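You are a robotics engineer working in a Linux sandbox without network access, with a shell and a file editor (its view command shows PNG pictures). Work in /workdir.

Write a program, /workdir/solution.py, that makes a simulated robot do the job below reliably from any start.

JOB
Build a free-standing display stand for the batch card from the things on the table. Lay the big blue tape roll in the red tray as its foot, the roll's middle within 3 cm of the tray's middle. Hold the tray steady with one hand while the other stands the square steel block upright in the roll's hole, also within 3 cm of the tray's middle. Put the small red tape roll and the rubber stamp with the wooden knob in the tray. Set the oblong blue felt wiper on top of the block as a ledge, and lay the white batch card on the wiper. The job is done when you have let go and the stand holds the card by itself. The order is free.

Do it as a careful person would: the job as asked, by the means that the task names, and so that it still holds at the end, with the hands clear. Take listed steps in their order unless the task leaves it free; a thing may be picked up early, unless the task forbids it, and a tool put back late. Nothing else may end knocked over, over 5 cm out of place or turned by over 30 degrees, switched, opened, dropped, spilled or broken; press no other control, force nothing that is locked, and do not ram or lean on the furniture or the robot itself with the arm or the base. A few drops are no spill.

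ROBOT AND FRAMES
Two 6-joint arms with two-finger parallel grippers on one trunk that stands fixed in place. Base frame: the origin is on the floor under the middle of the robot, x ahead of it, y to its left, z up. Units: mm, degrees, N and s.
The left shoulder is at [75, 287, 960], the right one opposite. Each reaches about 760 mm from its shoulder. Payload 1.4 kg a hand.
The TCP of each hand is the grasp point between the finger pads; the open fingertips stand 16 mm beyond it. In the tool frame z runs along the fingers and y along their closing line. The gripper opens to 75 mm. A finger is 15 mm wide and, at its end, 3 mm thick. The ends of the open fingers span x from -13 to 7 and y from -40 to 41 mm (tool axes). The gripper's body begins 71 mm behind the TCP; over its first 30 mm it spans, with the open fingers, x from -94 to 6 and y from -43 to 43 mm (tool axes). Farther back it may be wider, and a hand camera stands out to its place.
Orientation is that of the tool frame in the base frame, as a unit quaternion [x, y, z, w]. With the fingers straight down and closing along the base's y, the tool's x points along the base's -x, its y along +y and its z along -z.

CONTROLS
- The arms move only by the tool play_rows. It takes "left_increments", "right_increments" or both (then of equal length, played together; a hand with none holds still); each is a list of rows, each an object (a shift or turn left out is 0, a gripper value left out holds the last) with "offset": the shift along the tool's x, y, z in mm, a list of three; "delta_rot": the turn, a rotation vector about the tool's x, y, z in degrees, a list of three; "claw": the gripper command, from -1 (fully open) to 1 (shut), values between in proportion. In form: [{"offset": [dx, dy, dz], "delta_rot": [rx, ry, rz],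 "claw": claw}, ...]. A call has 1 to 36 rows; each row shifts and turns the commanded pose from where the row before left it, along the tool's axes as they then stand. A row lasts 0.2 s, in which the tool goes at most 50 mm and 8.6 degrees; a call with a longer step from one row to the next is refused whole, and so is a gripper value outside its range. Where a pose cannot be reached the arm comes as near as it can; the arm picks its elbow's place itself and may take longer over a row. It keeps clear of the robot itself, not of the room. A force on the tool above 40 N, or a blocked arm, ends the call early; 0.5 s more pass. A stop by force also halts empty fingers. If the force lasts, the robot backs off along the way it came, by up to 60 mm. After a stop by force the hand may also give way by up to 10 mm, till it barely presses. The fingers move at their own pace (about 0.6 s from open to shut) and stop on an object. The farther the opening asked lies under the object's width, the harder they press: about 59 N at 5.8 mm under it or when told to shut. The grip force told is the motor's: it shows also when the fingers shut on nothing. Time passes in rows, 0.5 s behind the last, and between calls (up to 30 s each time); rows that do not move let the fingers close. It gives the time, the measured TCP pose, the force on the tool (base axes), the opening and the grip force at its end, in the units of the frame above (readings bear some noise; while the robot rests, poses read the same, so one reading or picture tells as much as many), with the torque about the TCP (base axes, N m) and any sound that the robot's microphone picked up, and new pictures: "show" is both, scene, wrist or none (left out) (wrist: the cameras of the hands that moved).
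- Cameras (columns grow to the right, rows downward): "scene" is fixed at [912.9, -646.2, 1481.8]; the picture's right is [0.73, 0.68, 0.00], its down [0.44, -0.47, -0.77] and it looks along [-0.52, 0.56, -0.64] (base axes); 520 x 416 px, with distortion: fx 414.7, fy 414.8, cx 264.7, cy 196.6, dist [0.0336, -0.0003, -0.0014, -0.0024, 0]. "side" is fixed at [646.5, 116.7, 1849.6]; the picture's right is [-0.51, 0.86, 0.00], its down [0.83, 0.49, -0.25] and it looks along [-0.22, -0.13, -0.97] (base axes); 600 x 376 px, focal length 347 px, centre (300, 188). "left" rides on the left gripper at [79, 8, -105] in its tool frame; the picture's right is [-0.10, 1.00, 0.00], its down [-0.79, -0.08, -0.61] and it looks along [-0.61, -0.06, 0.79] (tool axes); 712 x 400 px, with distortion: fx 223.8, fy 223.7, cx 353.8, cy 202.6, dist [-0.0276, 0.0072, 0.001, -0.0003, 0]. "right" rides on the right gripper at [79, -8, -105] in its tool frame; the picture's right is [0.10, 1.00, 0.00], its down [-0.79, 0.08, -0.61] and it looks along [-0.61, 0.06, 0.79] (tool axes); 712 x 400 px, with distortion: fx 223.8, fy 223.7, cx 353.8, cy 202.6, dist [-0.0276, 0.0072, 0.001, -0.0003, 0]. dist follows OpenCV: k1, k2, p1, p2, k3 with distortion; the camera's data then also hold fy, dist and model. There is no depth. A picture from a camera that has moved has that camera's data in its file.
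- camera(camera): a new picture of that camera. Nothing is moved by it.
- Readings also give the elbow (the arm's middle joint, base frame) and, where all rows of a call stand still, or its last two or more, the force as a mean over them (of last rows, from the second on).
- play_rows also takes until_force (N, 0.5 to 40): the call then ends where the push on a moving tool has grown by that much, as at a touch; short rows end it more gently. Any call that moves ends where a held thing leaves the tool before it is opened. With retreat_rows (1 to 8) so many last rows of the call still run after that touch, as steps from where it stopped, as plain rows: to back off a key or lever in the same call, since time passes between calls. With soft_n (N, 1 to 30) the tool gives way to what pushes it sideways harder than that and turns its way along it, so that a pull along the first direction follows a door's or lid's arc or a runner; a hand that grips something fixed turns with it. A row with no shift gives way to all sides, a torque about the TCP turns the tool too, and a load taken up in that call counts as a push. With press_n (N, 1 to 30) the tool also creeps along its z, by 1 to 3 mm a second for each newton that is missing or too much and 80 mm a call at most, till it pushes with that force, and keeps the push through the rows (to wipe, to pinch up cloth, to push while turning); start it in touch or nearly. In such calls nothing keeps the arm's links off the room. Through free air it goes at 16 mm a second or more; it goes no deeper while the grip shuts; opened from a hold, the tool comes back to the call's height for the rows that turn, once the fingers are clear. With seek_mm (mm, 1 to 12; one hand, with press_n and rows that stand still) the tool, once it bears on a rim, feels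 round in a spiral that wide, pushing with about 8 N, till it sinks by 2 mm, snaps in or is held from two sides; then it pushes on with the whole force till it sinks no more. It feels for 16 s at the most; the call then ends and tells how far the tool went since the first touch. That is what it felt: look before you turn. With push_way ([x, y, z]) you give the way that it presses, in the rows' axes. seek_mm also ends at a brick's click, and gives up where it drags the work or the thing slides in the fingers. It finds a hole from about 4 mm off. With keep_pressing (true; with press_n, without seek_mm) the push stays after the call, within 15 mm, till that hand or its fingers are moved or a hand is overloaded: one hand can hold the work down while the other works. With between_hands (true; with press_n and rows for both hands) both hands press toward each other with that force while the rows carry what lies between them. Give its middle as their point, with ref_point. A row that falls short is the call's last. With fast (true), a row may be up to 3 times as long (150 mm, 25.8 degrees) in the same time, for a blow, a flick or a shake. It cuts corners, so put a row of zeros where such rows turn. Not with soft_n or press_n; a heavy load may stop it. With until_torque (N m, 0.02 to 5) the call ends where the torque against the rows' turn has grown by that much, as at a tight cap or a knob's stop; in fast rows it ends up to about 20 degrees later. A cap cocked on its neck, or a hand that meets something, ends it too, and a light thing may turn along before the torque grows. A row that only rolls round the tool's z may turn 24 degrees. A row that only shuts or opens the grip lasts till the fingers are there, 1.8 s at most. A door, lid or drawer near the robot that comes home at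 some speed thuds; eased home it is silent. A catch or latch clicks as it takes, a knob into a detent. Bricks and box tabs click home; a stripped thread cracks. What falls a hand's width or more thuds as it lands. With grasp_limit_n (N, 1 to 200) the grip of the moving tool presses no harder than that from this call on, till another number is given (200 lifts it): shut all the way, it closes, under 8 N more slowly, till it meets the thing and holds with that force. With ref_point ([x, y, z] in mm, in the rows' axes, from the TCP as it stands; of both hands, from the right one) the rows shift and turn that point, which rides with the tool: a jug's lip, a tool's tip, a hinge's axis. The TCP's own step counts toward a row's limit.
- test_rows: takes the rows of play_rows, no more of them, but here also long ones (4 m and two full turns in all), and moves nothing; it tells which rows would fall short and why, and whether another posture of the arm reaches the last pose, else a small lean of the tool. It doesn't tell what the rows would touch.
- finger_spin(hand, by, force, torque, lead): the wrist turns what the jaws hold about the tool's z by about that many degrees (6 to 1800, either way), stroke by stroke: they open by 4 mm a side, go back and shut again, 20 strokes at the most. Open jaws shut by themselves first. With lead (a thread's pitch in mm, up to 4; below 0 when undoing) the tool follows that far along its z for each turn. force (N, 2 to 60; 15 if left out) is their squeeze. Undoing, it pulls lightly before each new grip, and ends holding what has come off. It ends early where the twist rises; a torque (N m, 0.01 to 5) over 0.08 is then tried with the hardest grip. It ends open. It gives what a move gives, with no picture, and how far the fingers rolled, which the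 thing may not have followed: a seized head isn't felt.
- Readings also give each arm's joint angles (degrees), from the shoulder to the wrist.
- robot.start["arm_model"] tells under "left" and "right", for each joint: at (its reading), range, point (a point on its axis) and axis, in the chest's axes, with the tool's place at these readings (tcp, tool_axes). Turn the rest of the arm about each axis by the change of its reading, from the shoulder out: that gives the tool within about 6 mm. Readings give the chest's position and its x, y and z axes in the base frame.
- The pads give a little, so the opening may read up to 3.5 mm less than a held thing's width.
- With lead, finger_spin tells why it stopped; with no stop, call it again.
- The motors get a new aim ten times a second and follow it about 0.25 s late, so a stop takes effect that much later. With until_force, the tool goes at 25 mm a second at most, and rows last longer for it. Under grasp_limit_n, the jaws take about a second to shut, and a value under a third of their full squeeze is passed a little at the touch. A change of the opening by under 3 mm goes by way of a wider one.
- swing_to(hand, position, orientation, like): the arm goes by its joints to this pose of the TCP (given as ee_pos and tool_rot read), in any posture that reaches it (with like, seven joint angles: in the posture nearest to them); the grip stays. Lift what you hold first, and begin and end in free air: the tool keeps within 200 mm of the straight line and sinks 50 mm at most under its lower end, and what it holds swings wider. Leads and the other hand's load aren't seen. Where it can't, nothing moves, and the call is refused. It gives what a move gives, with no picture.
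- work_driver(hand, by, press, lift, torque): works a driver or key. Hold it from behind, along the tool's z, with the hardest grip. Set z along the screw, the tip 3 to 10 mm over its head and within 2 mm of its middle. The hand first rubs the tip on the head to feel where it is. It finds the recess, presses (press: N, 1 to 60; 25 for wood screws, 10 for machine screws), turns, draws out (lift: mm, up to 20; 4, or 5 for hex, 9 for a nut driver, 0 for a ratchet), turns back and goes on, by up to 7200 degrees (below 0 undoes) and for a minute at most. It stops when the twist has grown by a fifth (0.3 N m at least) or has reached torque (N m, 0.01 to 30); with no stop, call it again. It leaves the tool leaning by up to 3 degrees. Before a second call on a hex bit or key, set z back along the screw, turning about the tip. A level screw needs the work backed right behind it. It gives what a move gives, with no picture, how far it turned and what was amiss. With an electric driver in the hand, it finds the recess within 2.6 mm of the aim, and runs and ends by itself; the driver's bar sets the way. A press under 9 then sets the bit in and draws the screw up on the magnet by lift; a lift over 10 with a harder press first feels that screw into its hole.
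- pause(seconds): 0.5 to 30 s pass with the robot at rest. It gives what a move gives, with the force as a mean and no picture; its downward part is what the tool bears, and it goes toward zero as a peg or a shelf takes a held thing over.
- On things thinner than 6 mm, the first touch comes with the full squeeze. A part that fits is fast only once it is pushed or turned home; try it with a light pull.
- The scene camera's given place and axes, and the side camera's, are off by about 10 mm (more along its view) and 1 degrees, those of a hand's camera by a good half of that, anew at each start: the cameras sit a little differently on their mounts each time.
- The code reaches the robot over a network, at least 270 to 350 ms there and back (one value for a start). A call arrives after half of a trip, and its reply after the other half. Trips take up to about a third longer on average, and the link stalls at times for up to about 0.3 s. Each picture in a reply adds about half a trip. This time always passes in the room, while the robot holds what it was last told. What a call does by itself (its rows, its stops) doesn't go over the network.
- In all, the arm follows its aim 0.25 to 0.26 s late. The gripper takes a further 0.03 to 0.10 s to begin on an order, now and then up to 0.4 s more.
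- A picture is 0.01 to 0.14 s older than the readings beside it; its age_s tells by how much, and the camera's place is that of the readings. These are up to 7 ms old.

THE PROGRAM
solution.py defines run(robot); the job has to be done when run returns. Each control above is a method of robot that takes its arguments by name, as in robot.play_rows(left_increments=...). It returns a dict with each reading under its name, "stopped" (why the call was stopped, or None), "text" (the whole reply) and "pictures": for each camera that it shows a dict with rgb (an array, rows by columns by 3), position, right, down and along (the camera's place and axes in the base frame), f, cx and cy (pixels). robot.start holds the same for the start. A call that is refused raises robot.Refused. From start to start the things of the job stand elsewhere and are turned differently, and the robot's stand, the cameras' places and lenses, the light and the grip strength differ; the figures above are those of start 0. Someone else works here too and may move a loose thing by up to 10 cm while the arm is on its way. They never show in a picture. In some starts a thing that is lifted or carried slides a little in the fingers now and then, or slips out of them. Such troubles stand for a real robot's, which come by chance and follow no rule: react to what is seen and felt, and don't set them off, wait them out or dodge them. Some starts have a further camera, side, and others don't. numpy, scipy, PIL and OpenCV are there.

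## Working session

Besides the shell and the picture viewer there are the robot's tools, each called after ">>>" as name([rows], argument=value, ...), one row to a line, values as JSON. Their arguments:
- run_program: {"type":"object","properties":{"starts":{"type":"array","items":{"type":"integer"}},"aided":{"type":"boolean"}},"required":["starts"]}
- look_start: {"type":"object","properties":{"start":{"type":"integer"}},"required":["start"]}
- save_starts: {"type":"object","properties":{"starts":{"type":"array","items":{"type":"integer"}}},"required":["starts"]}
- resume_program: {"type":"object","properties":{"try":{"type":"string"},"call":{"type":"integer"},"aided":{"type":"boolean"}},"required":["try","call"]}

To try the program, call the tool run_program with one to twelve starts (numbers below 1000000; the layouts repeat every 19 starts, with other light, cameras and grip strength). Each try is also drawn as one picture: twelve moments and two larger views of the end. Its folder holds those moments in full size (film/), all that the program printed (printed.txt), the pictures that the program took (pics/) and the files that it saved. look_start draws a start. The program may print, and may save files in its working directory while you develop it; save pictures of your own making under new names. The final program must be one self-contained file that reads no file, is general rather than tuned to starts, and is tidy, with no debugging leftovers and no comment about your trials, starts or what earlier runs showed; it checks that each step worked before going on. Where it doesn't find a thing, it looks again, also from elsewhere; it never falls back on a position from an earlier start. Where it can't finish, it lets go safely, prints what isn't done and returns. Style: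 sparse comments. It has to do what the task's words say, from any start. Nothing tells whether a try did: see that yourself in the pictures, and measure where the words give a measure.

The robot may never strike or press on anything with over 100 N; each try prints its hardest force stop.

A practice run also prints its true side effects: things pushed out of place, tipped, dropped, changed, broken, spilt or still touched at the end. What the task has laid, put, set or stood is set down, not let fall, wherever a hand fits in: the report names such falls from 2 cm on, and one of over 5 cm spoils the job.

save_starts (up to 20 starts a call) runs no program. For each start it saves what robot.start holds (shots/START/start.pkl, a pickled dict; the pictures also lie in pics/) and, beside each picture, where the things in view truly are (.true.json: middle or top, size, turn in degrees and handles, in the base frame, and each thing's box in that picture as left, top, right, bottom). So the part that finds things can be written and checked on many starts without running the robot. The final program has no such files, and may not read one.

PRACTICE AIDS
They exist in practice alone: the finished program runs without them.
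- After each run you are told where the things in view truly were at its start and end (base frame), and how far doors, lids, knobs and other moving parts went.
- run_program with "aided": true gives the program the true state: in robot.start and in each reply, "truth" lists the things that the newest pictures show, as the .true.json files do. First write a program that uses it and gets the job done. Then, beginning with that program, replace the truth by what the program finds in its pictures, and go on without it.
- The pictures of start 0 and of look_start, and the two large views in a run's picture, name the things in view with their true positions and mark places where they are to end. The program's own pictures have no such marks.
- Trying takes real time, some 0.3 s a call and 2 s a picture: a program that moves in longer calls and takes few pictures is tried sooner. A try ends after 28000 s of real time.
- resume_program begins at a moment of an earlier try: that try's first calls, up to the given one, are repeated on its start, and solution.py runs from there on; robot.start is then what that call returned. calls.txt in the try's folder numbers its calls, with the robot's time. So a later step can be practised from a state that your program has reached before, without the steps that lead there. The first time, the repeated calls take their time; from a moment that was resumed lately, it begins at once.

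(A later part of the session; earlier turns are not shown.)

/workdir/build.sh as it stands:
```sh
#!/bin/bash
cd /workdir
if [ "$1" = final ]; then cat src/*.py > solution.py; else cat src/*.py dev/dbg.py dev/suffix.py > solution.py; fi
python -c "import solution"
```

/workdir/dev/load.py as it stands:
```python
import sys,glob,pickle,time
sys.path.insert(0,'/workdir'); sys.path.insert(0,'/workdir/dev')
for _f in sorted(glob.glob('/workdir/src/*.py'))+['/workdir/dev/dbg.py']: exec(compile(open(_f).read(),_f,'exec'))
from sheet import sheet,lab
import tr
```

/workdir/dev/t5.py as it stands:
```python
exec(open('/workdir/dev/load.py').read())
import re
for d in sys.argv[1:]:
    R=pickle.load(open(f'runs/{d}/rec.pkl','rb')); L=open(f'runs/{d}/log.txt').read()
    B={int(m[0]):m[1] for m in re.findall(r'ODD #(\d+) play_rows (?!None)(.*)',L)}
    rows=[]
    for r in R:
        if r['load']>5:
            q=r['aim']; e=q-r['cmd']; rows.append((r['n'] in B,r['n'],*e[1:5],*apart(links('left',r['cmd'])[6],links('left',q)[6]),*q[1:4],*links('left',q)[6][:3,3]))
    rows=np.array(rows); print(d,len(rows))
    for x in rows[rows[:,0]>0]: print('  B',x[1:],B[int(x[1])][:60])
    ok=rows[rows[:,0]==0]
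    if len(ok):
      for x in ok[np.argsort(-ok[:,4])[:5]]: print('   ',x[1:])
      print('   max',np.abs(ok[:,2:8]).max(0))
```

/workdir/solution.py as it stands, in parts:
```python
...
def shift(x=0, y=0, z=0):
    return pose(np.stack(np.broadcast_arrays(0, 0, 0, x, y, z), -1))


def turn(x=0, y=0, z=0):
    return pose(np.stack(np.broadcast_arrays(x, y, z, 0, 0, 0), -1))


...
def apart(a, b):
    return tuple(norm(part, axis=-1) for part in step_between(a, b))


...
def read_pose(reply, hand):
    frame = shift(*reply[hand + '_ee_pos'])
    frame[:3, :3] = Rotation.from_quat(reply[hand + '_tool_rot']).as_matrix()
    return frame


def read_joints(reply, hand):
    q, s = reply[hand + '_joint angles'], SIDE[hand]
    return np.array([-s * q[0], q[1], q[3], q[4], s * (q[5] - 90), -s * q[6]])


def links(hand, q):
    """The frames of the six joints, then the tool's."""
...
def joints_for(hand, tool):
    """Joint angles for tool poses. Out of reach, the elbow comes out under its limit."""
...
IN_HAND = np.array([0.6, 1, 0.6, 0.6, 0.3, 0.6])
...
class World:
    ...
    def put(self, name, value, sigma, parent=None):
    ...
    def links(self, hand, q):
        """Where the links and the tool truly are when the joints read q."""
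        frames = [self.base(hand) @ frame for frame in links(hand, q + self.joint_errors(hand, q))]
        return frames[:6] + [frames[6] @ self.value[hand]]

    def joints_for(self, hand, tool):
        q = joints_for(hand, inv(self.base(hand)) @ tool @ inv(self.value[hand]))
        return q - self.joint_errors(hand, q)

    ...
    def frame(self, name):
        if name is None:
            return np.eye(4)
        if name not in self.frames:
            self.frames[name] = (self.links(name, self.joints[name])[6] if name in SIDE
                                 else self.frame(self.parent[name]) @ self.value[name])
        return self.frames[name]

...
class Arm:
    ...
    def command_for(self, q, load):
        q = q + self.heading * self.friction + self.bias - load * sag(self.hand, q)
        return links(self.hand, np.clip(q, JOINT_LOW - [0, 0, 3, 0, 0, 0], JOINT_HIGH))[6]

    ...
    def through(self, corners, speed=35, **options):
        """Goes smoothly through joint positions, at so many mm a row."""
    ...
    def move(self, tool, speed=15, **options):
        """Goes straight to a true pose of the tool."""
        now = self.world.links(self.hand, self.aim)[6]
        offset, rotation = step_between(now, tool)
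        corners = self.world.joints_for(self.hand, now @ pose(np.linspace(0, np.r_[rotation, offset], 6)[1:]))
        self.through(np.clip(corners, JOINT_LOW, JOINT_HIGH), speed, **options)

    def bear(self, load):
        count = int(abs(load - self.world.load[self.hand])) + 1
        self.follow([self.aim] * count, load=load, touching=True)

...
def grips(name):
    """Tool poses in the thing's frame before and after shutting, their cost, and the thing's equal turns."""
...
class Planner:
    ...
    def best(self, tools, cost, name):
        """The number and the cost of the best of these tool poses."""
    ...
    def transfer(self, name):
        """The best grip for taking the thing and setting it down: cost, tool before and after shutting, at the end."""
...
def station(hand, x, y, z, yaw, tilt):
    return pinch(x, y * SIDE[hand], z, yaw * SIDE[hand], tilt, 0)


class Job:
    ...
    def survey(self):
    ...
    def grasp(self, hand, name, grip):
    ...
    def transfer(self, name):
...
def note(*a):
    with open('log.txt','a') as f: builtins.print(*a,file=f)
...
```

```bash
cd /workdir && python dev/t5.py 009_start4 009_start9 010_start4 | cut -c1-150; grep -h "RES" runs/010_start4/log.txt | cut -c1-120 | head -50
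```

```text
009_start4 71
  B [170.    4.2  -5.2   8.9  -0.2  37.3   7.8  61.9  13.8  61.4 666.9 300.  997.7] stopped in row 10 (left hand): the arm was blocked; the comm
  B [172.    4.2  -5.2   8.9  -0.   38.3   7.8  63.8  13.8  59.5 674.8 300.  982.5] stopped in row 8 (left hand): the force on the tool passed i
  B [177.    4.7   2.7   9.5   0.   96.9  16.9  28.4  76.2  29.4 600.  300.  990. ] stopped in row 8 (left hand): the arm was blocked; the comma
  B [186.    1.9   2.9  11.2  -0.2  78.5  15.9 -26.8 137.1  15.7 380.  300.  990. ] stopped in row 8 (left hand): the arm was blocked; the comma
  B [ 188.     3.     4.    12.    -0.3   96.1   18.9  -30.1  137.    15.1  380.   300.  1010. ] stopped in row 15 (left hand): the arm was blocked; t
  B [190.    3.    3.   12.    0.3  88.4  17.9 -29.6 141.3  10.3 380.  300.  990. ] stopped in row 14 (left hand): the arm was blocked; the comm
    [ 185.     3.     3.    11.2    0.3   83.8   17.2  -27.2  132.8   20.4  380.   300.  1010. ]
    [184.    2.5   2.8  10.4  -0.3  76.2  15.7 -23.9 132.9  21.  380.  300.  990. ]
    [ 183.     3.     2.8    9.6   -0.1   74.    15.3  -24.2  128.5   25.6  380.   300.  1010. ]
    [174.    4.3  -5.2   9.5   0.   41.8   8.6  62.5  13.8  57.7 680.2 300.  999.7]
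    [ 176.     4.7    2.7    9.5    0.    95.9   16.9   28.5   71.5   34.   600.   300.  1010. ]
   max [ 5.   5.2 11.2  1.3 95.9 17.2]
009_start9 71
    [189.    1.9   3.   12.    0.3  83.4  16.8 -29.6 141.3  10.3 380.  300.  990. ]
    [ 188.     3.     3.    12.    -0.3   87.8   17.9  -30.1  137.    15.1  380.   300.  1010. ]
    [187.    1.9   2.9  11.2  -0.3  78.5  15.9 -26.8 137.1  15.7 380.  300.  990. ]
    [ 186.     3.     2.9   11.2   -0.3   82.7   17.1  -27.2  132.8   20.4  380.   300.  1010. ]
    [185.    3.    2.8  10.4  -0.2  78.2  16.1 -23.9 132.9  21.  380.  300.  990. ]
   max [ 5.4  5.2 12.   1.5 96.9 17.9]
010_start4 5
  B [  16.     4.4    2.7   11.1   -0.2   94.1   18.1   -4.2  114.    16.2  480.   300.  1020. ] stopped in row 16 (left hand): the arm was blocked; t
  B [  18.     4.1    3.8   11.3   -0.2  103.    19.2   -4.2  114.    16.2  480.   300.  1020. ] stopped in row 9 (left hand): the arm was blocked; th
    [ 13.    2.9   2.1   3.7   0.1  50.5   8.8  36.1  86.7  34.4 527.  279.4 852.6]
    [ 15.    4.4   2.4   3.3   0.2  52.3  10.1  12.6  91.4  49.4 458.5 282.1 982.2]
    [ 14.    4.1   2.7   3.1   0.1  59.8  10.   33.6  81.3  42.3 526.6 279.4 892.6]
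   max [ 4.4  2.7  3.7  0.2 59.8 10.1]
RES bear  dist 48 8.3
RES lift  dist 66 10.2
RES up  dist 48 9.7
RES go stopped in row 16 (l dist 94 18.1
```

```bash
cd /workdir && for d in 007_start0 007_start1 008_start0 009_start4 009_start9 010_start4; do echo $d; grep -h "^left offsets" runs/$d/log.txt | cut -c1-160; done; grep -n "blocked" -r runs/009_start4/calls.txt | head -3; sed -n 170,192p runs/009_start4/calls.txt | cut -c1-200
```

```text
007_start0
left offsets [ 0.1  1.2 -0.8  0.7 -1.  -0.3] give [0.0, 0.0, 0.0, 0.0, 0.0, 0.0] fr [0.16, 0.58, 0.37, 0.45, 0.22, 0.38]
007_start1
left offsets [-0.1  0.4 -0.1  2.4  1.4 -0.2] give [0.0, 0.08, -0.05, 0.05, -0.0, 0.0] fr [0.16, 0.67, 0.35, 0.41, 0.32, 0.08]
008_start0
left offsets [ 0.1  1.1 -0.7  0.7 -1.  -0.3] give [0.0, 0.0, 0.0, 0.0, 0.0, 0.0] fr [0.24, 1.11, 0.52, 0.39, 0.34, 0.34]
009_start4
left offsets [-0.4  0.7  0.1  2.9 -0.9  2.7] give [0.0, 0.0, 0.0, 0.0, 0.0, 0.0] fr [0.13, 0.63, 0.5, 0.29, 0.31, 0.38]
009_start9
left offsets [ 0.2  0.6 -0.3 -1.3 -1.3 -1.2] give [0.0, 0.0, 0.0, 0.0, 0.0, 0.0] fr [0.16, 0.58, 0.62, 0.34, 0.33, 0.29]
010_start4
left offsets [-0.1  0.9 -0.3  3.2 -0.8  3. ] give [0.0, 0.0, 0.0, 0.0, 0.0, 0.0] fr [0.26, 0.87, 0.48, 0.49, 0.23, 0.23]
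170 416.6 s play_rows
171 417.7 s swing_to
172 420.1 s play_rows
173 421.2 s swing_to
174 424.6 s play_rows
175 427.8 s play_rows
176 431.2 s play_rows
177 434.2 s play_rows
178 435.3 s swing_to
179 439.0 s play_rows
180 441.4 s play_rows
181 444.9 s play_rows
182 447.3 s play_rows
183 450.2 s play_rows
184 452.7 s play_rows
185 455.2 s play_rows
186 458.1 s play_rows
187 459.2 s swing_to
188 463.6 s play_rows
189 464.6 s swing_to
190 468.8 s play_rows
191 469.9 s swing_to
192 475.0 s play_rows
```

```bash
cd /workdir && ./build.sh && cat >> solution.py <<'E'
def _exp(s):
    w=s.world; s.survey(); a=s.arms['left']; R=s.robot.r
    c,b,af,e=Planner(w,'left').transfer('block')
    global TILTS
    TILTS=np.array([20,25,30]); c,b,af,e=Planner(w,'left').transfer('block')
    if c>=100:
        t,_,co,tu=grips('block'); tl=(turn(z=np.array(tu))@t[:,None]).reshape(-1,4,4); i,c=Planner(w,'left').best(w.frame('block')@tl,np.zeros(len(tl)),'block'); b=af=tl[i]
    s.grasp('left','block',b); w.put('block',inv(af),3*IN_HAND,'left'); a.held='block'
    a.bear(11.2); a.move(shift(z=40)@w.links('left',a.aim)[6],10); a.through(a.aim+[0,-22,10,8,0,0],20)
    a.through(joints_for('left',station('left',480,300,1020,0,35)),20)
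    last=R.pause(seconds=.5); a.heading[:]=0; a.bias[:]=0
    def swing(q):
        nonlocal last
        a.aim=q; a.command=a.command_for(q,11.2); t=last['time']
        last=R.swing_to(hand='left',position=a.command[:3,3].tolist(),like=list(last['left_joint angles']),orientation=Rotation.from_matrix(a.command[:3,:3]).as_quat().tolist())
        return last['time']-t
    def test(x,t,rows=[{},{}],**k):
        nonlocal last
        try: dt=swing(joints_for('left',station('left',x,300,1030,0,t)))
        except R.Refused as e: note('RES refused',x,t,e); return
        st=last['stopped']; p0=read_pose(last,'left'); last=R.pause(seconds=1.5); q=read_joints(last,'left'); d=apart(a.command,read_pose(last,'left')); F=np.array(last['left_force']); t0=last['time']; sett=apart(p0,read_pose(last,'left'))[0]; p0=read_pose(last,'left')
        try: last=R.play_rows(left_increments=rows,**k)
        except R.Refused as e: note('RES refused',x,t,e); return
        note('RES',x,t,k,'B' if last['stopped'] else '.',st or '','err',(q-joints_for('left',a.command))[1:4],'%.0fmm %.1f'%d,'F %.0f'%norm(F),'dt %.1f %.1f'%(dt,last['time']-t0),'settle %.1f moved %.1f'%(sett,apart(p0,read_pose(last,'left'))[0]),last['left_finger_gap'])
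        return bool(last['stopped'])
    for x in (400,500,600):
        n=0
        for t in range(38,72,3):
            n+=bool(test(x,t))
            if n>1: break
    for k in (dict(),dict(soft_n=30),dict(until_force=40),dict(fast=True),dict(until_torque=5),dict(grasp_limit_n=200)): test(520,68,**k)
    for n in (1,4,10): test(520,68,rows=[{}]*n)
    for v in (1,3,8): test(520,68,rows=[{'offset':[0,v,0]}]*3)
Job.run=_exp
E
```

```text
(no output)
```

>>> run_program(starts=[4,9,2], aided=true)

```text
start 4: the program crashed; ended at 83 s after 18 calls; force stops 0; side effects: end block tipped; card on the floor; end block was dropped, not set down; height gauge block was let fall 13 cm into its place; picture: runs/011_start4/film.png
truly, at the start (base frame, mm): masking tape middle [538.0, -339.0, 792.0], turned -158.0 degrees; reject tray middle [479.0, 30.0, 805.0], turned 158.0 degrees; height gauge block middle [526.0, 283.0, 825.0], turned -17.0 degrees; insulating tape middle [510.0, 397.0, 789.0], turned -175.0 degrees; rubber stamp middle [413.0, -453.0, 819.0], turned 169.0 degrees; felt wiper middle [397.0, -305.0, 801.0], turned 166.0 degrees; batch card middle [410.0, 290.0, 811.0], turned -90.0 degrees; thermal paste tub middle [410.0, 290.0, 795.0], turned -90.0 degrees; main switch middle [425.0, -707.0, 852.0], turned to 0.0 degrees (shut -90.0, open 0.0); feed start button middle [400.0, -780.0, 847.0], slid to -0.0 (shut 0.0, open 5.0); feed stop button middle [400.0, -840.0, 847.0], slid to -0.0 (shut 0.0, open 5.0); clamp switch middle [660.0, -508.0, 838.0], turned to -45.0 degrees (shut -45.0, open 45.0); feed speed switch middle [480.0, -820.0, 853.0], turned to -45.0 degrees (shut -45.0, open 45.0); cell call button middle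 [660.0, -440.0, 832.0], slid to -0.0 (shut 0.0, open 5.0)
truly, at the end (base frame, mm): masking tape middle [538.0, -339.0, 792.0], turned -158.0 degrees; reject tray middle [479.0, 30.0, 805.0], turned 158.0 degrees; height gauge block middle [495.0, 288.0, 800.0], turned -87.0 degrees; insulating tape middle [510.0, 397.0, 789.0], turned -175.0 degrees; rubber stamp middle [413.0, -453.0, 819.0], turned 169.0 degrees; felt wiper middle [397.0, -305.0, 801.0], turned 166.0 degrees; batch card middle [138.0, 313.0, 1.0], turned -95.0 degrees; thermal paste tub middle [381.0, 288.0, 795.0], turned -95.0 degrees; main switch middle [425.0, -707.0, 852.0], turned to 0.0 degrees (shut -90.0, open 0.0); stack pusher middle [888.0, 251.0, 899.0], slid to 0.0 (shut 90.0, open -500.0); feed start button middle [400.0, -780.0, 847.0], slid to -0.0 (shut 0.0, open 5.0)
truly, parts that move: main switch turns from -90 (shut) to 0 (open) degrees: 0 at the start, 0 to 0 on the way, 0 at the end; feed start button slides from 0 (shut) to 5 (open) mm: -0 at the start, -0 to -0 on the way, -0 at the end; feed stop button slides from 0 (shut) to 5 (open) mm: -0 at the start, -0 to -0 on the way, -0 at the end; clamp switch turns from -45 (shut) to 45 (open) degrees: -45 at the start, -45 to -45 on the way, -45 at the end; feed speed switch turns from -45 (shut) to 45 (open) degrees: -45 at the start, -45 to -45 on the way, -45 at the end; cell call button slides from 0 (shut) to 5 (open) mm: -0 at the start, -0 to -0 on the way, -0 at the end; pusher back button slides from 0 (shut) to 5 (open) mm: -0 at the start, -0 to -0 on the way, -0 at the end; stack press button slides from 0 (shut) to 5 (open) mm: -0 at the start, -0 to -0 on the way, -0 at the end
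Traceback (most recent call last):
  File "solution.py", line 1224, in run
    try: _J.run()
         ~~~~~~^^
  File "solution.py", line 1237, in _exp
    a.bear(11.2); a.move(shift(z=40)@w.links('left',a.aim)[6],10); a.through(a.aim+[0,-22,10,8,0,0],20)
                                                                   ~~~~~~~~~^^^^^^^^^^^^^^^^^^^^^^^^^^^
  File "solution.py", line 772, in through
    self.follow(np.array([np.interp(eased, marks, joint) for joint in corners.T]).T, **options)
    ~~~~~~~~~~~^^^^^^^^^^^^^^^^^^^^^^^^^^^^^^^^^^^^^^^^^^^^^^^^^^^^^^^^^^^^^^^^^^^^^^^^^^^^^^^^
  File "solution.py", line 757, in follow
    self.send(rows + [{}] * (4 if load > 5 or gap else 1), show)
    ~~~~~~~~~^^^^^^^^^^^^^^^^^^^^^^^^^^^^^^^^^^^^^^^^^^^^^^^^^^^
  File "solution.py", line 717, in send
    raise Trouble(f"the {self.hand} arm stopped: {reply['stopped']}")
<run_path>.Trouble: the left arm stopped: stopped in row 15 (left hand): the held thing left the tool; the commanded pose is now the measured one

start 9: the program ran to its end; ended at 272 s after 131 calls; force stops 0; side effects: end block is still touched; picture: runs/011_start9/film.png
truly, at the start (base frame, mm): masking tape middle [611.0, -321.0, 792.0], turned -21.0 degrees; reject tray middle [604.0, -62.0, 805.0], turned 87.0 degrees; height gauge block middle [555.0, 315.0, 825.0], turned 112.0 degrees; insulating tape middle [690.0, 389.0, 789.0], turned -119.0 degrees; rubber stamp middle [453.0, -511.0, 819.0], turned -82.0 degrees; felt wiper middle [441.0, -320.0, 801.0], turned -145.0 degrees; batch card middle [460.0, 240.0, 811.0], turned -90.0 degrees; thermal paste tub middle [460.0, 240.0, 795.0], turned -90.0 degrees; main switch middle [475.0, -757.0, 852.0], turned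 to 0.0 degrees (shut -90.0, open 0.0); feed start button middle [450.0, -830.0, 847.0], slid to -0.0 (shut 0.0, open 5.0)
truly, at the end (base frame, mm): masking tape middle [611.0, -321.0, 792.0], turned -21.0 degrees; reject tray middle [604.0, -62.0, 805.0], turned 87.0 degrees; height gauge block middle [474.0, 320.0, 917.0], turned 93.0 degrees; insulating tape middle [690.0, 389.0, 789.0], turned -119.0 degrees; rubber stamp middle [453.0, -511.0, 819.0], turned -82.0 degrees; felt wiper middle [441.0, -320.0, 801.0], turned -145.0 degrees; batch card middle [460.0, 240.0, 811.0], turned -90.0 degrees; thermal paste tub middle [460.0, 240.0, 795.0], turned -90.0 degrees; busbar middle [575.0, 613.0, 787.0], turned -87.0 degrees; busbar middle [623.0, 613.0, 787.0], turned -91.0 degrees; busbar middle [575.0, 669.0, 787.0], turned -93.0 degrees; busbar tray middle [600.0, 670.0, 790.0], turned -90.0 degrees; busbar middle [623.0, 669.0, 787.0], turned -94.0 degrees; busbar middle [575.0, 725.0, 787.0], turned -94.0 degrees; mica board middle [465.0, 740.0, 781.0], turned -88.0 degrees
truly, parts that move: main switch turns from -90 (shut) to 0 (open) degrees: 0 at the start, 0 to 0 on the way, 0 at the end; feed start button slides from 0 (shut) to 5 (open) mm: -0 at the start, -0 to -0 on the way, -0 at the end; pusher back button slides from 0 (shut) to 5 (open) mm: -0 at the start, -0 to -0 on the way, -0 at the end; stack press button slides from 0 (shut) to 5 (open) mm: -0 at the start, -0 to -0 on the way, -0 at the end; cell call button slides from 0 (shut) to 5 (open) mm: -0 at the start, -0 to -0 on the way, -0 at the end; clamp switch turns from -45 (shut) to 45 (open) degrees: -45 at the start, -45 to -45 on the way, -45 at the end; feed speed switch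 turns from -45 (shut) to 45 (open) degrees: -45 at the start, -45 to -45 on the way, -45 at the end; feed stop button slides from 0 (shut) to 5 (open) mm: -0 at the start, -0 to -0 on the way, -0 at the end

start 2: the program crashed; ended at 81 s after 18 calls; force stops 0; side effects: none; picture: runs/011_start2/film.png
truly, at the start (base frame, mm): masking tape middle [582.0, -204.0, 792.0], turned 76.0 degrees; reject tray middle [557.0, 23.0, 805.0], turned 17.0 degrees; height gauge block middle [659.0, 215.0, 825.0], turned -162.0 degrees; insulating tape middle [584.0, 295.0, 789.0], turned 72.0 degrees; rubber stamp middle [537.0, -365.0, 819.0], turned -119.0 degrees; felt wiper middle [464.0, -203.0, 801.0], turned -89.0 degrees; batch card middle [460.0, 290.0, 811.0], turned -90.0 degrees; thermal paste tub middle [460.0, 290.0, 795.0], turned -90.0 degrees; main switch middle [475.0, -707.0, 852.0], turned to 0.0 degrees (shut -90.0, open 0.0); feed start button middle [450.0, -780.0, 847.0], slid to -0.0 (shut 0.0, open 5.0)
truly, at the end (base frame, mm): masking tape middle [582.0, -204.0, 792.0], turned 76.0 degrees; reject tray middle [557.0, 23.0, 805.0], turned 17.0 degrees; height gauge block middle [659.0, 215.0, 825.0], turned -162.0 degrees; insulating tape middle [584.0, 295.0, 789.0], turned 72.0 degrees; rubber stamp middle [537.0, -365.0, 819.0], turned -119.0 degrees; felt wiper middle [464.0, -203.0, 801.0], turned -89.0 degrees; batch card middle [460.0, 290.0, 811.0], turned -90.0 degrees; thermal paste tub middle [460.0, 290.0, 795.0], turned -90.0 degrees; stack pusher middle [938.0, 251.0, 899.0], slid to 0.0 (shut 90.0, open -500.0); main switch middle [475.0, -707.0, 852.0], turned to 0.0 degrees (shut -90.0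, open 0.0); ribbed end plate middle [710.0, 187.0, 468.0], turned -90.0 degrees; ribbed end plate middle [710.0, 267.0, 468.0], turned -90.0 degrees; ribbed end plate middle [710.0, 347.0, 468.0], turned -90.0 degrees
truly, parts that move: main switch turns from -90 (shut) to 0 (open) degrees: 0 at the start, 0 to 0 on the way, 0 at the end; feed start button slides from 0 (shut) to 5 (open) mm: -0 at the start, -0 to -0 on the way, -0 at the end; pusher back button slides from 0 (shut) to 5 (open) mm: -0 at the start, -0 to -0 on the way, -0 at the end; stack press button slides from 0 (shut) to 5 (open) mm: -0 at the start, -0 to -0 on the way, -0 at the end; cell call button slides from 0 (shut) to 5 (open) mm: -0 at the start, -0 to -0 on the way, -0 at the end; clamp switch turns from -45 (shut) to 45 (open) degrees: -45 at the start, -45 to -45 on the way, -45 at the end; feed speed switch turns from -45 (shut) to 45 (open) degrees: -45 at the start, -45 to -45 on the way, -45 at the end; feed stop button slides from 0 (shut) to 5 (open) mm: -0 at the start, -0 to -0 on the way, -0 at the end
Traceback (most recent call last):
  File "solution.py", line 1224, in run
    try: _J.run()
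         ~~~~~~^^
  File "solution.py", line 1236, in _exp
    s.grasp('left','block',b); w.put('block',inv(af),3*IN_HAND,'left'); a.held='block'
    ~~~~~~~^^^^^^^^^^^^^^^^^^
  File "solution.py", line 1213, in f
    r=g(s,*a,**kw)
  File "solution.py", line 1045, in grasp
    self.close_in(hand, name, lambda: backed(world.frame(name) @ grip, distance, name), tolerance)
    ~~~~~~~~~~~~~^^^^^^^^^^^^^^^^^^^^^^^^^^^^^^^^^^^^^^^^^^^^^^^^^^^^^^^^^^^^^^^^^^^^^^^^^^^^^^^^^
  File "solution.py", line 1213, in f
    r=g(s,*a,**kw)
  File "solution.py", line 1032, in close_in
    raise Trouble(f'the {hand} hand does not get to the {name}')
<run_path>.Trouble: the left hand does not get to the block
```

```bash
cd /workdir && for d in runs/011*; do echo $d; grep -h -E "RES|^left offs|Error|Trouble" $d/log.txt | cut -c1-130; done
```

```text
runs/011_start2
    raise Trouble(f'the {hand} hand does not get to the {name}')
<run_path>.Trouble: the left hand does not get to the block
left offsets [-0.1  1.8 -3.3  4.2 -1.5 -1.3] give [0.0, 0.0, 0.0, 0.0, 0.0, 0.0] fr [0.12, 0.5, 0.0, 0.0, 0.16, 0.08]
runs/011_start4
    raise Trouble(f"the {self.hand} arm stopped: {reply['stopped']}")
<run_path>.Trouble: the left arm stopped: stopped in row 15 (left hand): the held thing left the tool; the commanded pose is now t
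left offsets [-0.1  1.   0.1  2.6 -0.8  3. ] give [0.0, 0.0, 0.0, 0.0, 0.0, 0.0] fr [0.26, 0.7, 0.19, 0.72, 0.16, 0.15]
runs/011_start9
RES 400 38 {} .  err [3.2 2.3 7.9] 60mm 13.3 F 8 dt 1.2 1.2 settle 1.6 moved 0.1 40.2
RES 400 41 {} .  err [3.3 2.3 9. ] 67mm 14.7 F 9 dt 1.0 1.2 settle 0.2 moved 0.0 40.2
RES 400 44 {} .  err [3.2 2.5 9.6] 71mm 15.4 F 9 dt 1.1 1.2 settle 0.2 moved 0.1 40.2
RES 400 47 {} .  err [ 3.1  2.9 10.1] 77mm 16.1 F 9 dt 1.0 1.2 settle 0.5 moved 0.0 40.2
RES 400 50 {} .  err [ 3.4  2.5 11.3] 80mm 17.2 F 9 dt 1.1 1.2 settle 0.3 moved 0.1 40.2
RES 400 53 {} .  err [ 3.3  2.7 11.7] 85mm 17.7 F 9 dt 1.0 1.2 settle 0.3 moved 0.1 40.2
RES 400 56 {} .  err [ 3.2  2.8 12.6] 90mm 18.7 F 8 dt 1.1 1.2 settle 0.2 moved 0.1 40.2
RES 400 59 {} .  err [ 3.1  3.  12.8] 94mm 19.0 F 9 dt 1.0 1.2 settle 0.3 moved 0.1 40.2
RES 400 62 {} B  err [ 3.2  3.2 13.5] 98mm 19.7 F 8 dt 1.1 1.7 settle 0.4 moved 87.8 40.2
RES 400 65 {} .  err [ 2.9  3.6 12.6] 98mm 19.0 F 11 dt 1.1 1.2 settle 2.3 moved 0.1 40.2
RES 400 68 {} B  err [ 3.3  3.2 14.7] 105mm 21.1 F 10 dt 1.1 1.7 settle 0.5 moved 96.1 40.2
RES 500 38 {} .  err [2.7 3.7 7.3] 70mm 13.6 F 14 dt 1.6 1.1 settle 0.2 moved 0.2 40.2
RES 500 41 {} .  err [4.7 2.4 8.6] 79mm 15.8 F 11 dt 1.1 1.2 settle 0.2 moved 0.1 40.2
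RES 500 44 {} .  err [4.3 2.7 9.5] 84mm 16.5 F 10 dt 1.1 1.2 settle 1.1 moved 0.0 40.2
RES 500 47 {} .  err [ 4.4  2.6 10.2] 88mm 17.3 F 10 dt 1.1 1.3 settle 0.3 moved 0.1 40.2
RES 500 50 {} .  err [ 4.4  2.6 11.2] 93mm 18.0 F 10 dt 1.0 1.2 settle 0.2 moved 0.1 40.2
RES 500 53 {} .  err [ 4.5  2.5 11.9] 98mm 18.9 F 11 dt 1.1 1.2 settle 0.1 moved 0.0 40.2
RES 500 56 {} B  err [ 4.4  2.7 12.4] 102mm 19.6 F 11 dt 1.0 1.7 settle 0.3 moved 80.6 40.2
RES 500 59 {} .  err [ 3.7  2.9 11.9] 98mm 18.5 F 10 dt 1.1 1.2 settle 3.5 moved 0.1 40.2
RES 500 62 {} B  err [ 4.5  3.  14. ] 113mm 21.4 F 10 dt 1.1 1.7 settle 0.4 moved 92.8 40.2
RES 600 38 {} .  err [3.1 4.2 7. ] 77mm 14.3 F 18 dt 1.8 1.2 settle 0.2 moved 0.1 40.2
RES 600 41 {} .  err [5.5 3.  8.4] 96mm 17.0 F 13 dt 1.1 1.1 settle 0.3 moved 0.1 40.2
RES 600 44 {} .  err [5.3 2.5 9.3] 96mm 17.1 F 12 dt 1.1 1.1 settle 0.2 moved 0.2 40.2
RES 600 47 {} .  err [ 5.5  2.7 10.1] 105mm 18.4 F 12 dt 1.1 1.3 settle 0.5 moved 0.0 40.2
RES 600 50 {} B  err [ 5.3  2.9 10.8] 109mm 19.0 F 12 dt 1.0 1.7 settle 1.5 moved 79.3 40.2
RES 600 53 {} B  err [ 4.9  3.3 10.7] 110mm 18.9 F 10 dt 1.2 1.7 settle 7.8 moved 85.7 40.2
RES 520 68 {} B  err [ 3.8  3.2 13.9] 114mm 20.8 F 11 dt 1.4 1.7 settle 7.9 moved 94.6 40.2
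RES 520 68 {'soft_n': 30} B  err [ 3.9  3.5 13.5] 115mm 20.8 F 12 dt 1.1 1.7 settle 0.5 moved 105.4 40.2
RES 520 68 {'until_force': 40} B  err [ 4.3  3.4 13.1] 116mm 20.8 F 12 dt 1.1 1.7 settle 1.0 moved 104.7 40.2
RES 520 68 {'fast': True} B  err [ 3.8  4.3 12.7] 117mm 20.7 F 12 dt 1.1 1.7 settle 1.3 moved 104.2 40.2
RES 520 68 {'until_torque': 5} B  err [ 4.1  3.9 12.6] 116mm 20.6 F 12 dt 1.1 1.7 settle 0.2 moved 102.6 40.2
RES 520 68 {'grasp_limit_n': 200} B  err [ 4.   3.9 12.9] 116mm 20.8 F 12 dt 1.1 1.8 settle 0.8 moved 102.4 40.2
RES 520 68 {} B  err [ 3.9  4.  12.8] 116mm 20.7 F 12 dt 1.1 1.5 settle 0.5 moved 102.9 40.2
RES 520 68 {} B  err [ 4.   3.5 13.5] 116mm 21.0 F 11 dt 1.1 2.1 settle 0.5 moved 99.6 40.2
RES 520 68 {} B  err [ 4.1  3.7 13.2] 117mm 21.0 F 12 dt 1.1 3.3 settle 1.3 moved 93.3 40.2
RES 520 68 {} B  err [ 4.   3.7 13. ] 116mm 20.7 F 11 dt 1.1 1.9 settle 0.9 moved 104.9 40.2
RES 520 68 {} B  err [ 3.9  3.8 12.8] 115mm 20.6 F 11 dt 1.1 1.9 settle 1.2 moved 106.6 40.2
RES 520 68 {} B  err [ 3.7  4.3 12.5] 116mm 20.6 F 12 dt 1.1 1.9 settle 1.5 moved 108.0 40.2
left offsets [ 0.1  0.7 -0.4 -1.2 -1.3 -1.4] give [0.0, 0.0, 0.0, 0.0, 0.0, 0.0] fr [0.12, 0.86, 0.36, 0.3, 0.53, 0.31]
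```

```bash
cd /workdir && for d in 011_start4 010_start4; do grep -h -E "^#1[0-9]|best|close_in" runs/$d/log.txt | cut -c1-170 | tail -12; echo; done
```

```text
  .. best ('block', 100, 'tilt 20', [-54.0, 80.0, 13.0, 64.0, -0.0, -0.0]) 0.0s
  .. best ('block', np.float64(0.0), 'tilt 20', [-1.0, 36.0, 88.0, 34.0, -4.0, 12.0]) 0.0s
#10 t61.3 left 7 rows pos [521. 282. 885.] q [-2. 33. 85. 40. -5. 12.] lag [0.05, 0.28, -0.41, 0.15, 0.16, 0.19] mm [-1.2 -1.   0.2] F [-2.  0.  2.] gap 74.9
  .. close_in [ 0.2 -0.5 -0.1  0.1 -0.1 -0.1] 0.2s
#11 t64.0 left 7 rows pos [528. 280. 856.] q [-2. 36. 87. 34. -4. 12.] lag [0.08, 0.22, 0.02, 0.11, -0.16, -0.0] mm [ 1.  -0.3  1.9] F [0. 1. 2.] gap 74.9
#12 t66.0 left 4 rows pos [524. 281. 851.] q [-2. 36. 87. 35. -4. 12.] lag [-0.05, -0.1, -0.28, -0.23, -0.17, 0.1] mm [-2.7  0.9 -2.4] F [-4.  0.  0.] gap 74.9
#13 t68.0 left 4 rows pos [527. 282. 852.] q [-2. 36. 86. 35. -4. 12.] lag [-0.01, -0.21, 0.11, -0.04, -0.15, 0.04] mm [ 0.1  0.5 -1.1] F [-4. -0. -0.] gap 74.9
  .. close_in [ 0.6 -0.5  1.1 -0.   0.2  0. ] 0.6s
#14 t70.2 left 3 rows pos [527. 283. 852.] q [-2. 36. 86. 35. -4. 12.] lag [0.0, 0.0, 0.0, 0.1, 0.0, -0.3] mm [0.5 0.2 0.1] F [-5. -0. -0.] gap 39.9
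#15 t74.3 left 16 rows pos [531. 282. 856.] q [-2. 36. 86. 34. -5. 12.] lag [-0.1, 0.3, 0.2, 0.7, 0.3, -0.3] mm [4.6 0.  4.1] F [ -1.  -0. -10.] gap 39.9
#16 t77.8 left 13 rows pos [528. 282. 883.] q [-2. 35. 82. 41. -5. 12.] lag [0.0, -0.86, -0.56, 1.33, 0.3, -0.3] mm [ 1.6 -0.7 -8.4] F [ -0.   0. -14.] gap 39.9
#17 t81.7 left 15 rows pos [ 472.  284. 1025.] q [-2.  8. 90. 47. -5. 12.] lag [-0.2, 4.3, 2.0, 2.4, 0.1, 0.0] mm [14.   0.7 44.3] F [-0.  0.  1.] gap 0.0

  .. best ('block', 100, 'tilt 20', [-54.0, 80.0, 13.0, 64.0, -0.0, -0.0]) 0.0s
#10 t57.2 left 7 rows pos [522. 282. 886.] q [-2. 32. 85. 39. -5. 12.] lag [-0.05, 0.43, -0.43, 0.39, 0.17, -0.04] mm [-0.1 -0.1  1.4] F [ 0. -0.  2.] gap 74.9
  .. close_in [-1.2 -0.  -1.3  0.  -0.5  0.1] 0.2s
#11 t59.8 left 7 rows pos [527. 279. 853.] q [-2. 36. 87. 34. -4. 11.] lag [0.16, -0.14, 0.15, -0.15, -0.25, 0.15] mm [-0.1 -0.7 -0.5] F [0. 0. 2.] gap 74.9
  .. close_in [-0.7 -1.1  0.9 -0.3  0.2  0. ] 0.2s
#12 t62.0 left 3 rows pos [528. 280. 852.] q [-2. 36. 87. 34. -4. 11.] lag [0.0, 0.0, -0.2, 0.4, -0.1, 0.0] mm [ 0.6  0.3 -0.6] F [-2.  0.  1.] gap 39.7
#13 t65.3 left 12 rows pos [529. 280. 855.] q [-2. 36. 87. 34. -4. 11.] lag [0.0, 0.2, 0.1, 0.2, -0.1, 0.0] mm [1.8 0.2 2.3] F [-4.  1. -9.] gap 39.7
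#14 t67.8 left 8 rows pos [529. 280. 886.] q [-2. 35. 81. 41. -4. 11.] lag [0.0, -0.98, -0.09, 0.87, -0.1, 0.1] mm [ 1.9  0.1 -7.3] F [  1.   0. -14.] gap 39.7
#15 t70.9 left 11 rows pos [460. 283. 986.] q [-2. 12. 91. 50. -4. 11.] lag [-0.2, 0.1, 0.6, -0.3, 0.2, 0.0] mm [1.2 0.8 3.7] F [11. -0. -8.] gap 39.7
#16 t75.4 left 16 rows pos [436. 300. 958.] q [ -0.  -2. 117.  26.  -0.   0.] lag [0.0, -2.71, -3.01, -9.38, 0.3, -0.3] mm [-43.3  -0.6 -62.1] F [ -1.   0. -12.] gap 39.7
#18 t79.9 left 9 rows pos [438. 300. 958.] q [ -0.  -1. 117.  26.   0.  -0.] lag [0.0, -2.81, -2.91, -9.28, 0.0, 0.2] mm [-42.5  -0.2 -61.8] F [-0. -0. -8.] gap 39.7
```

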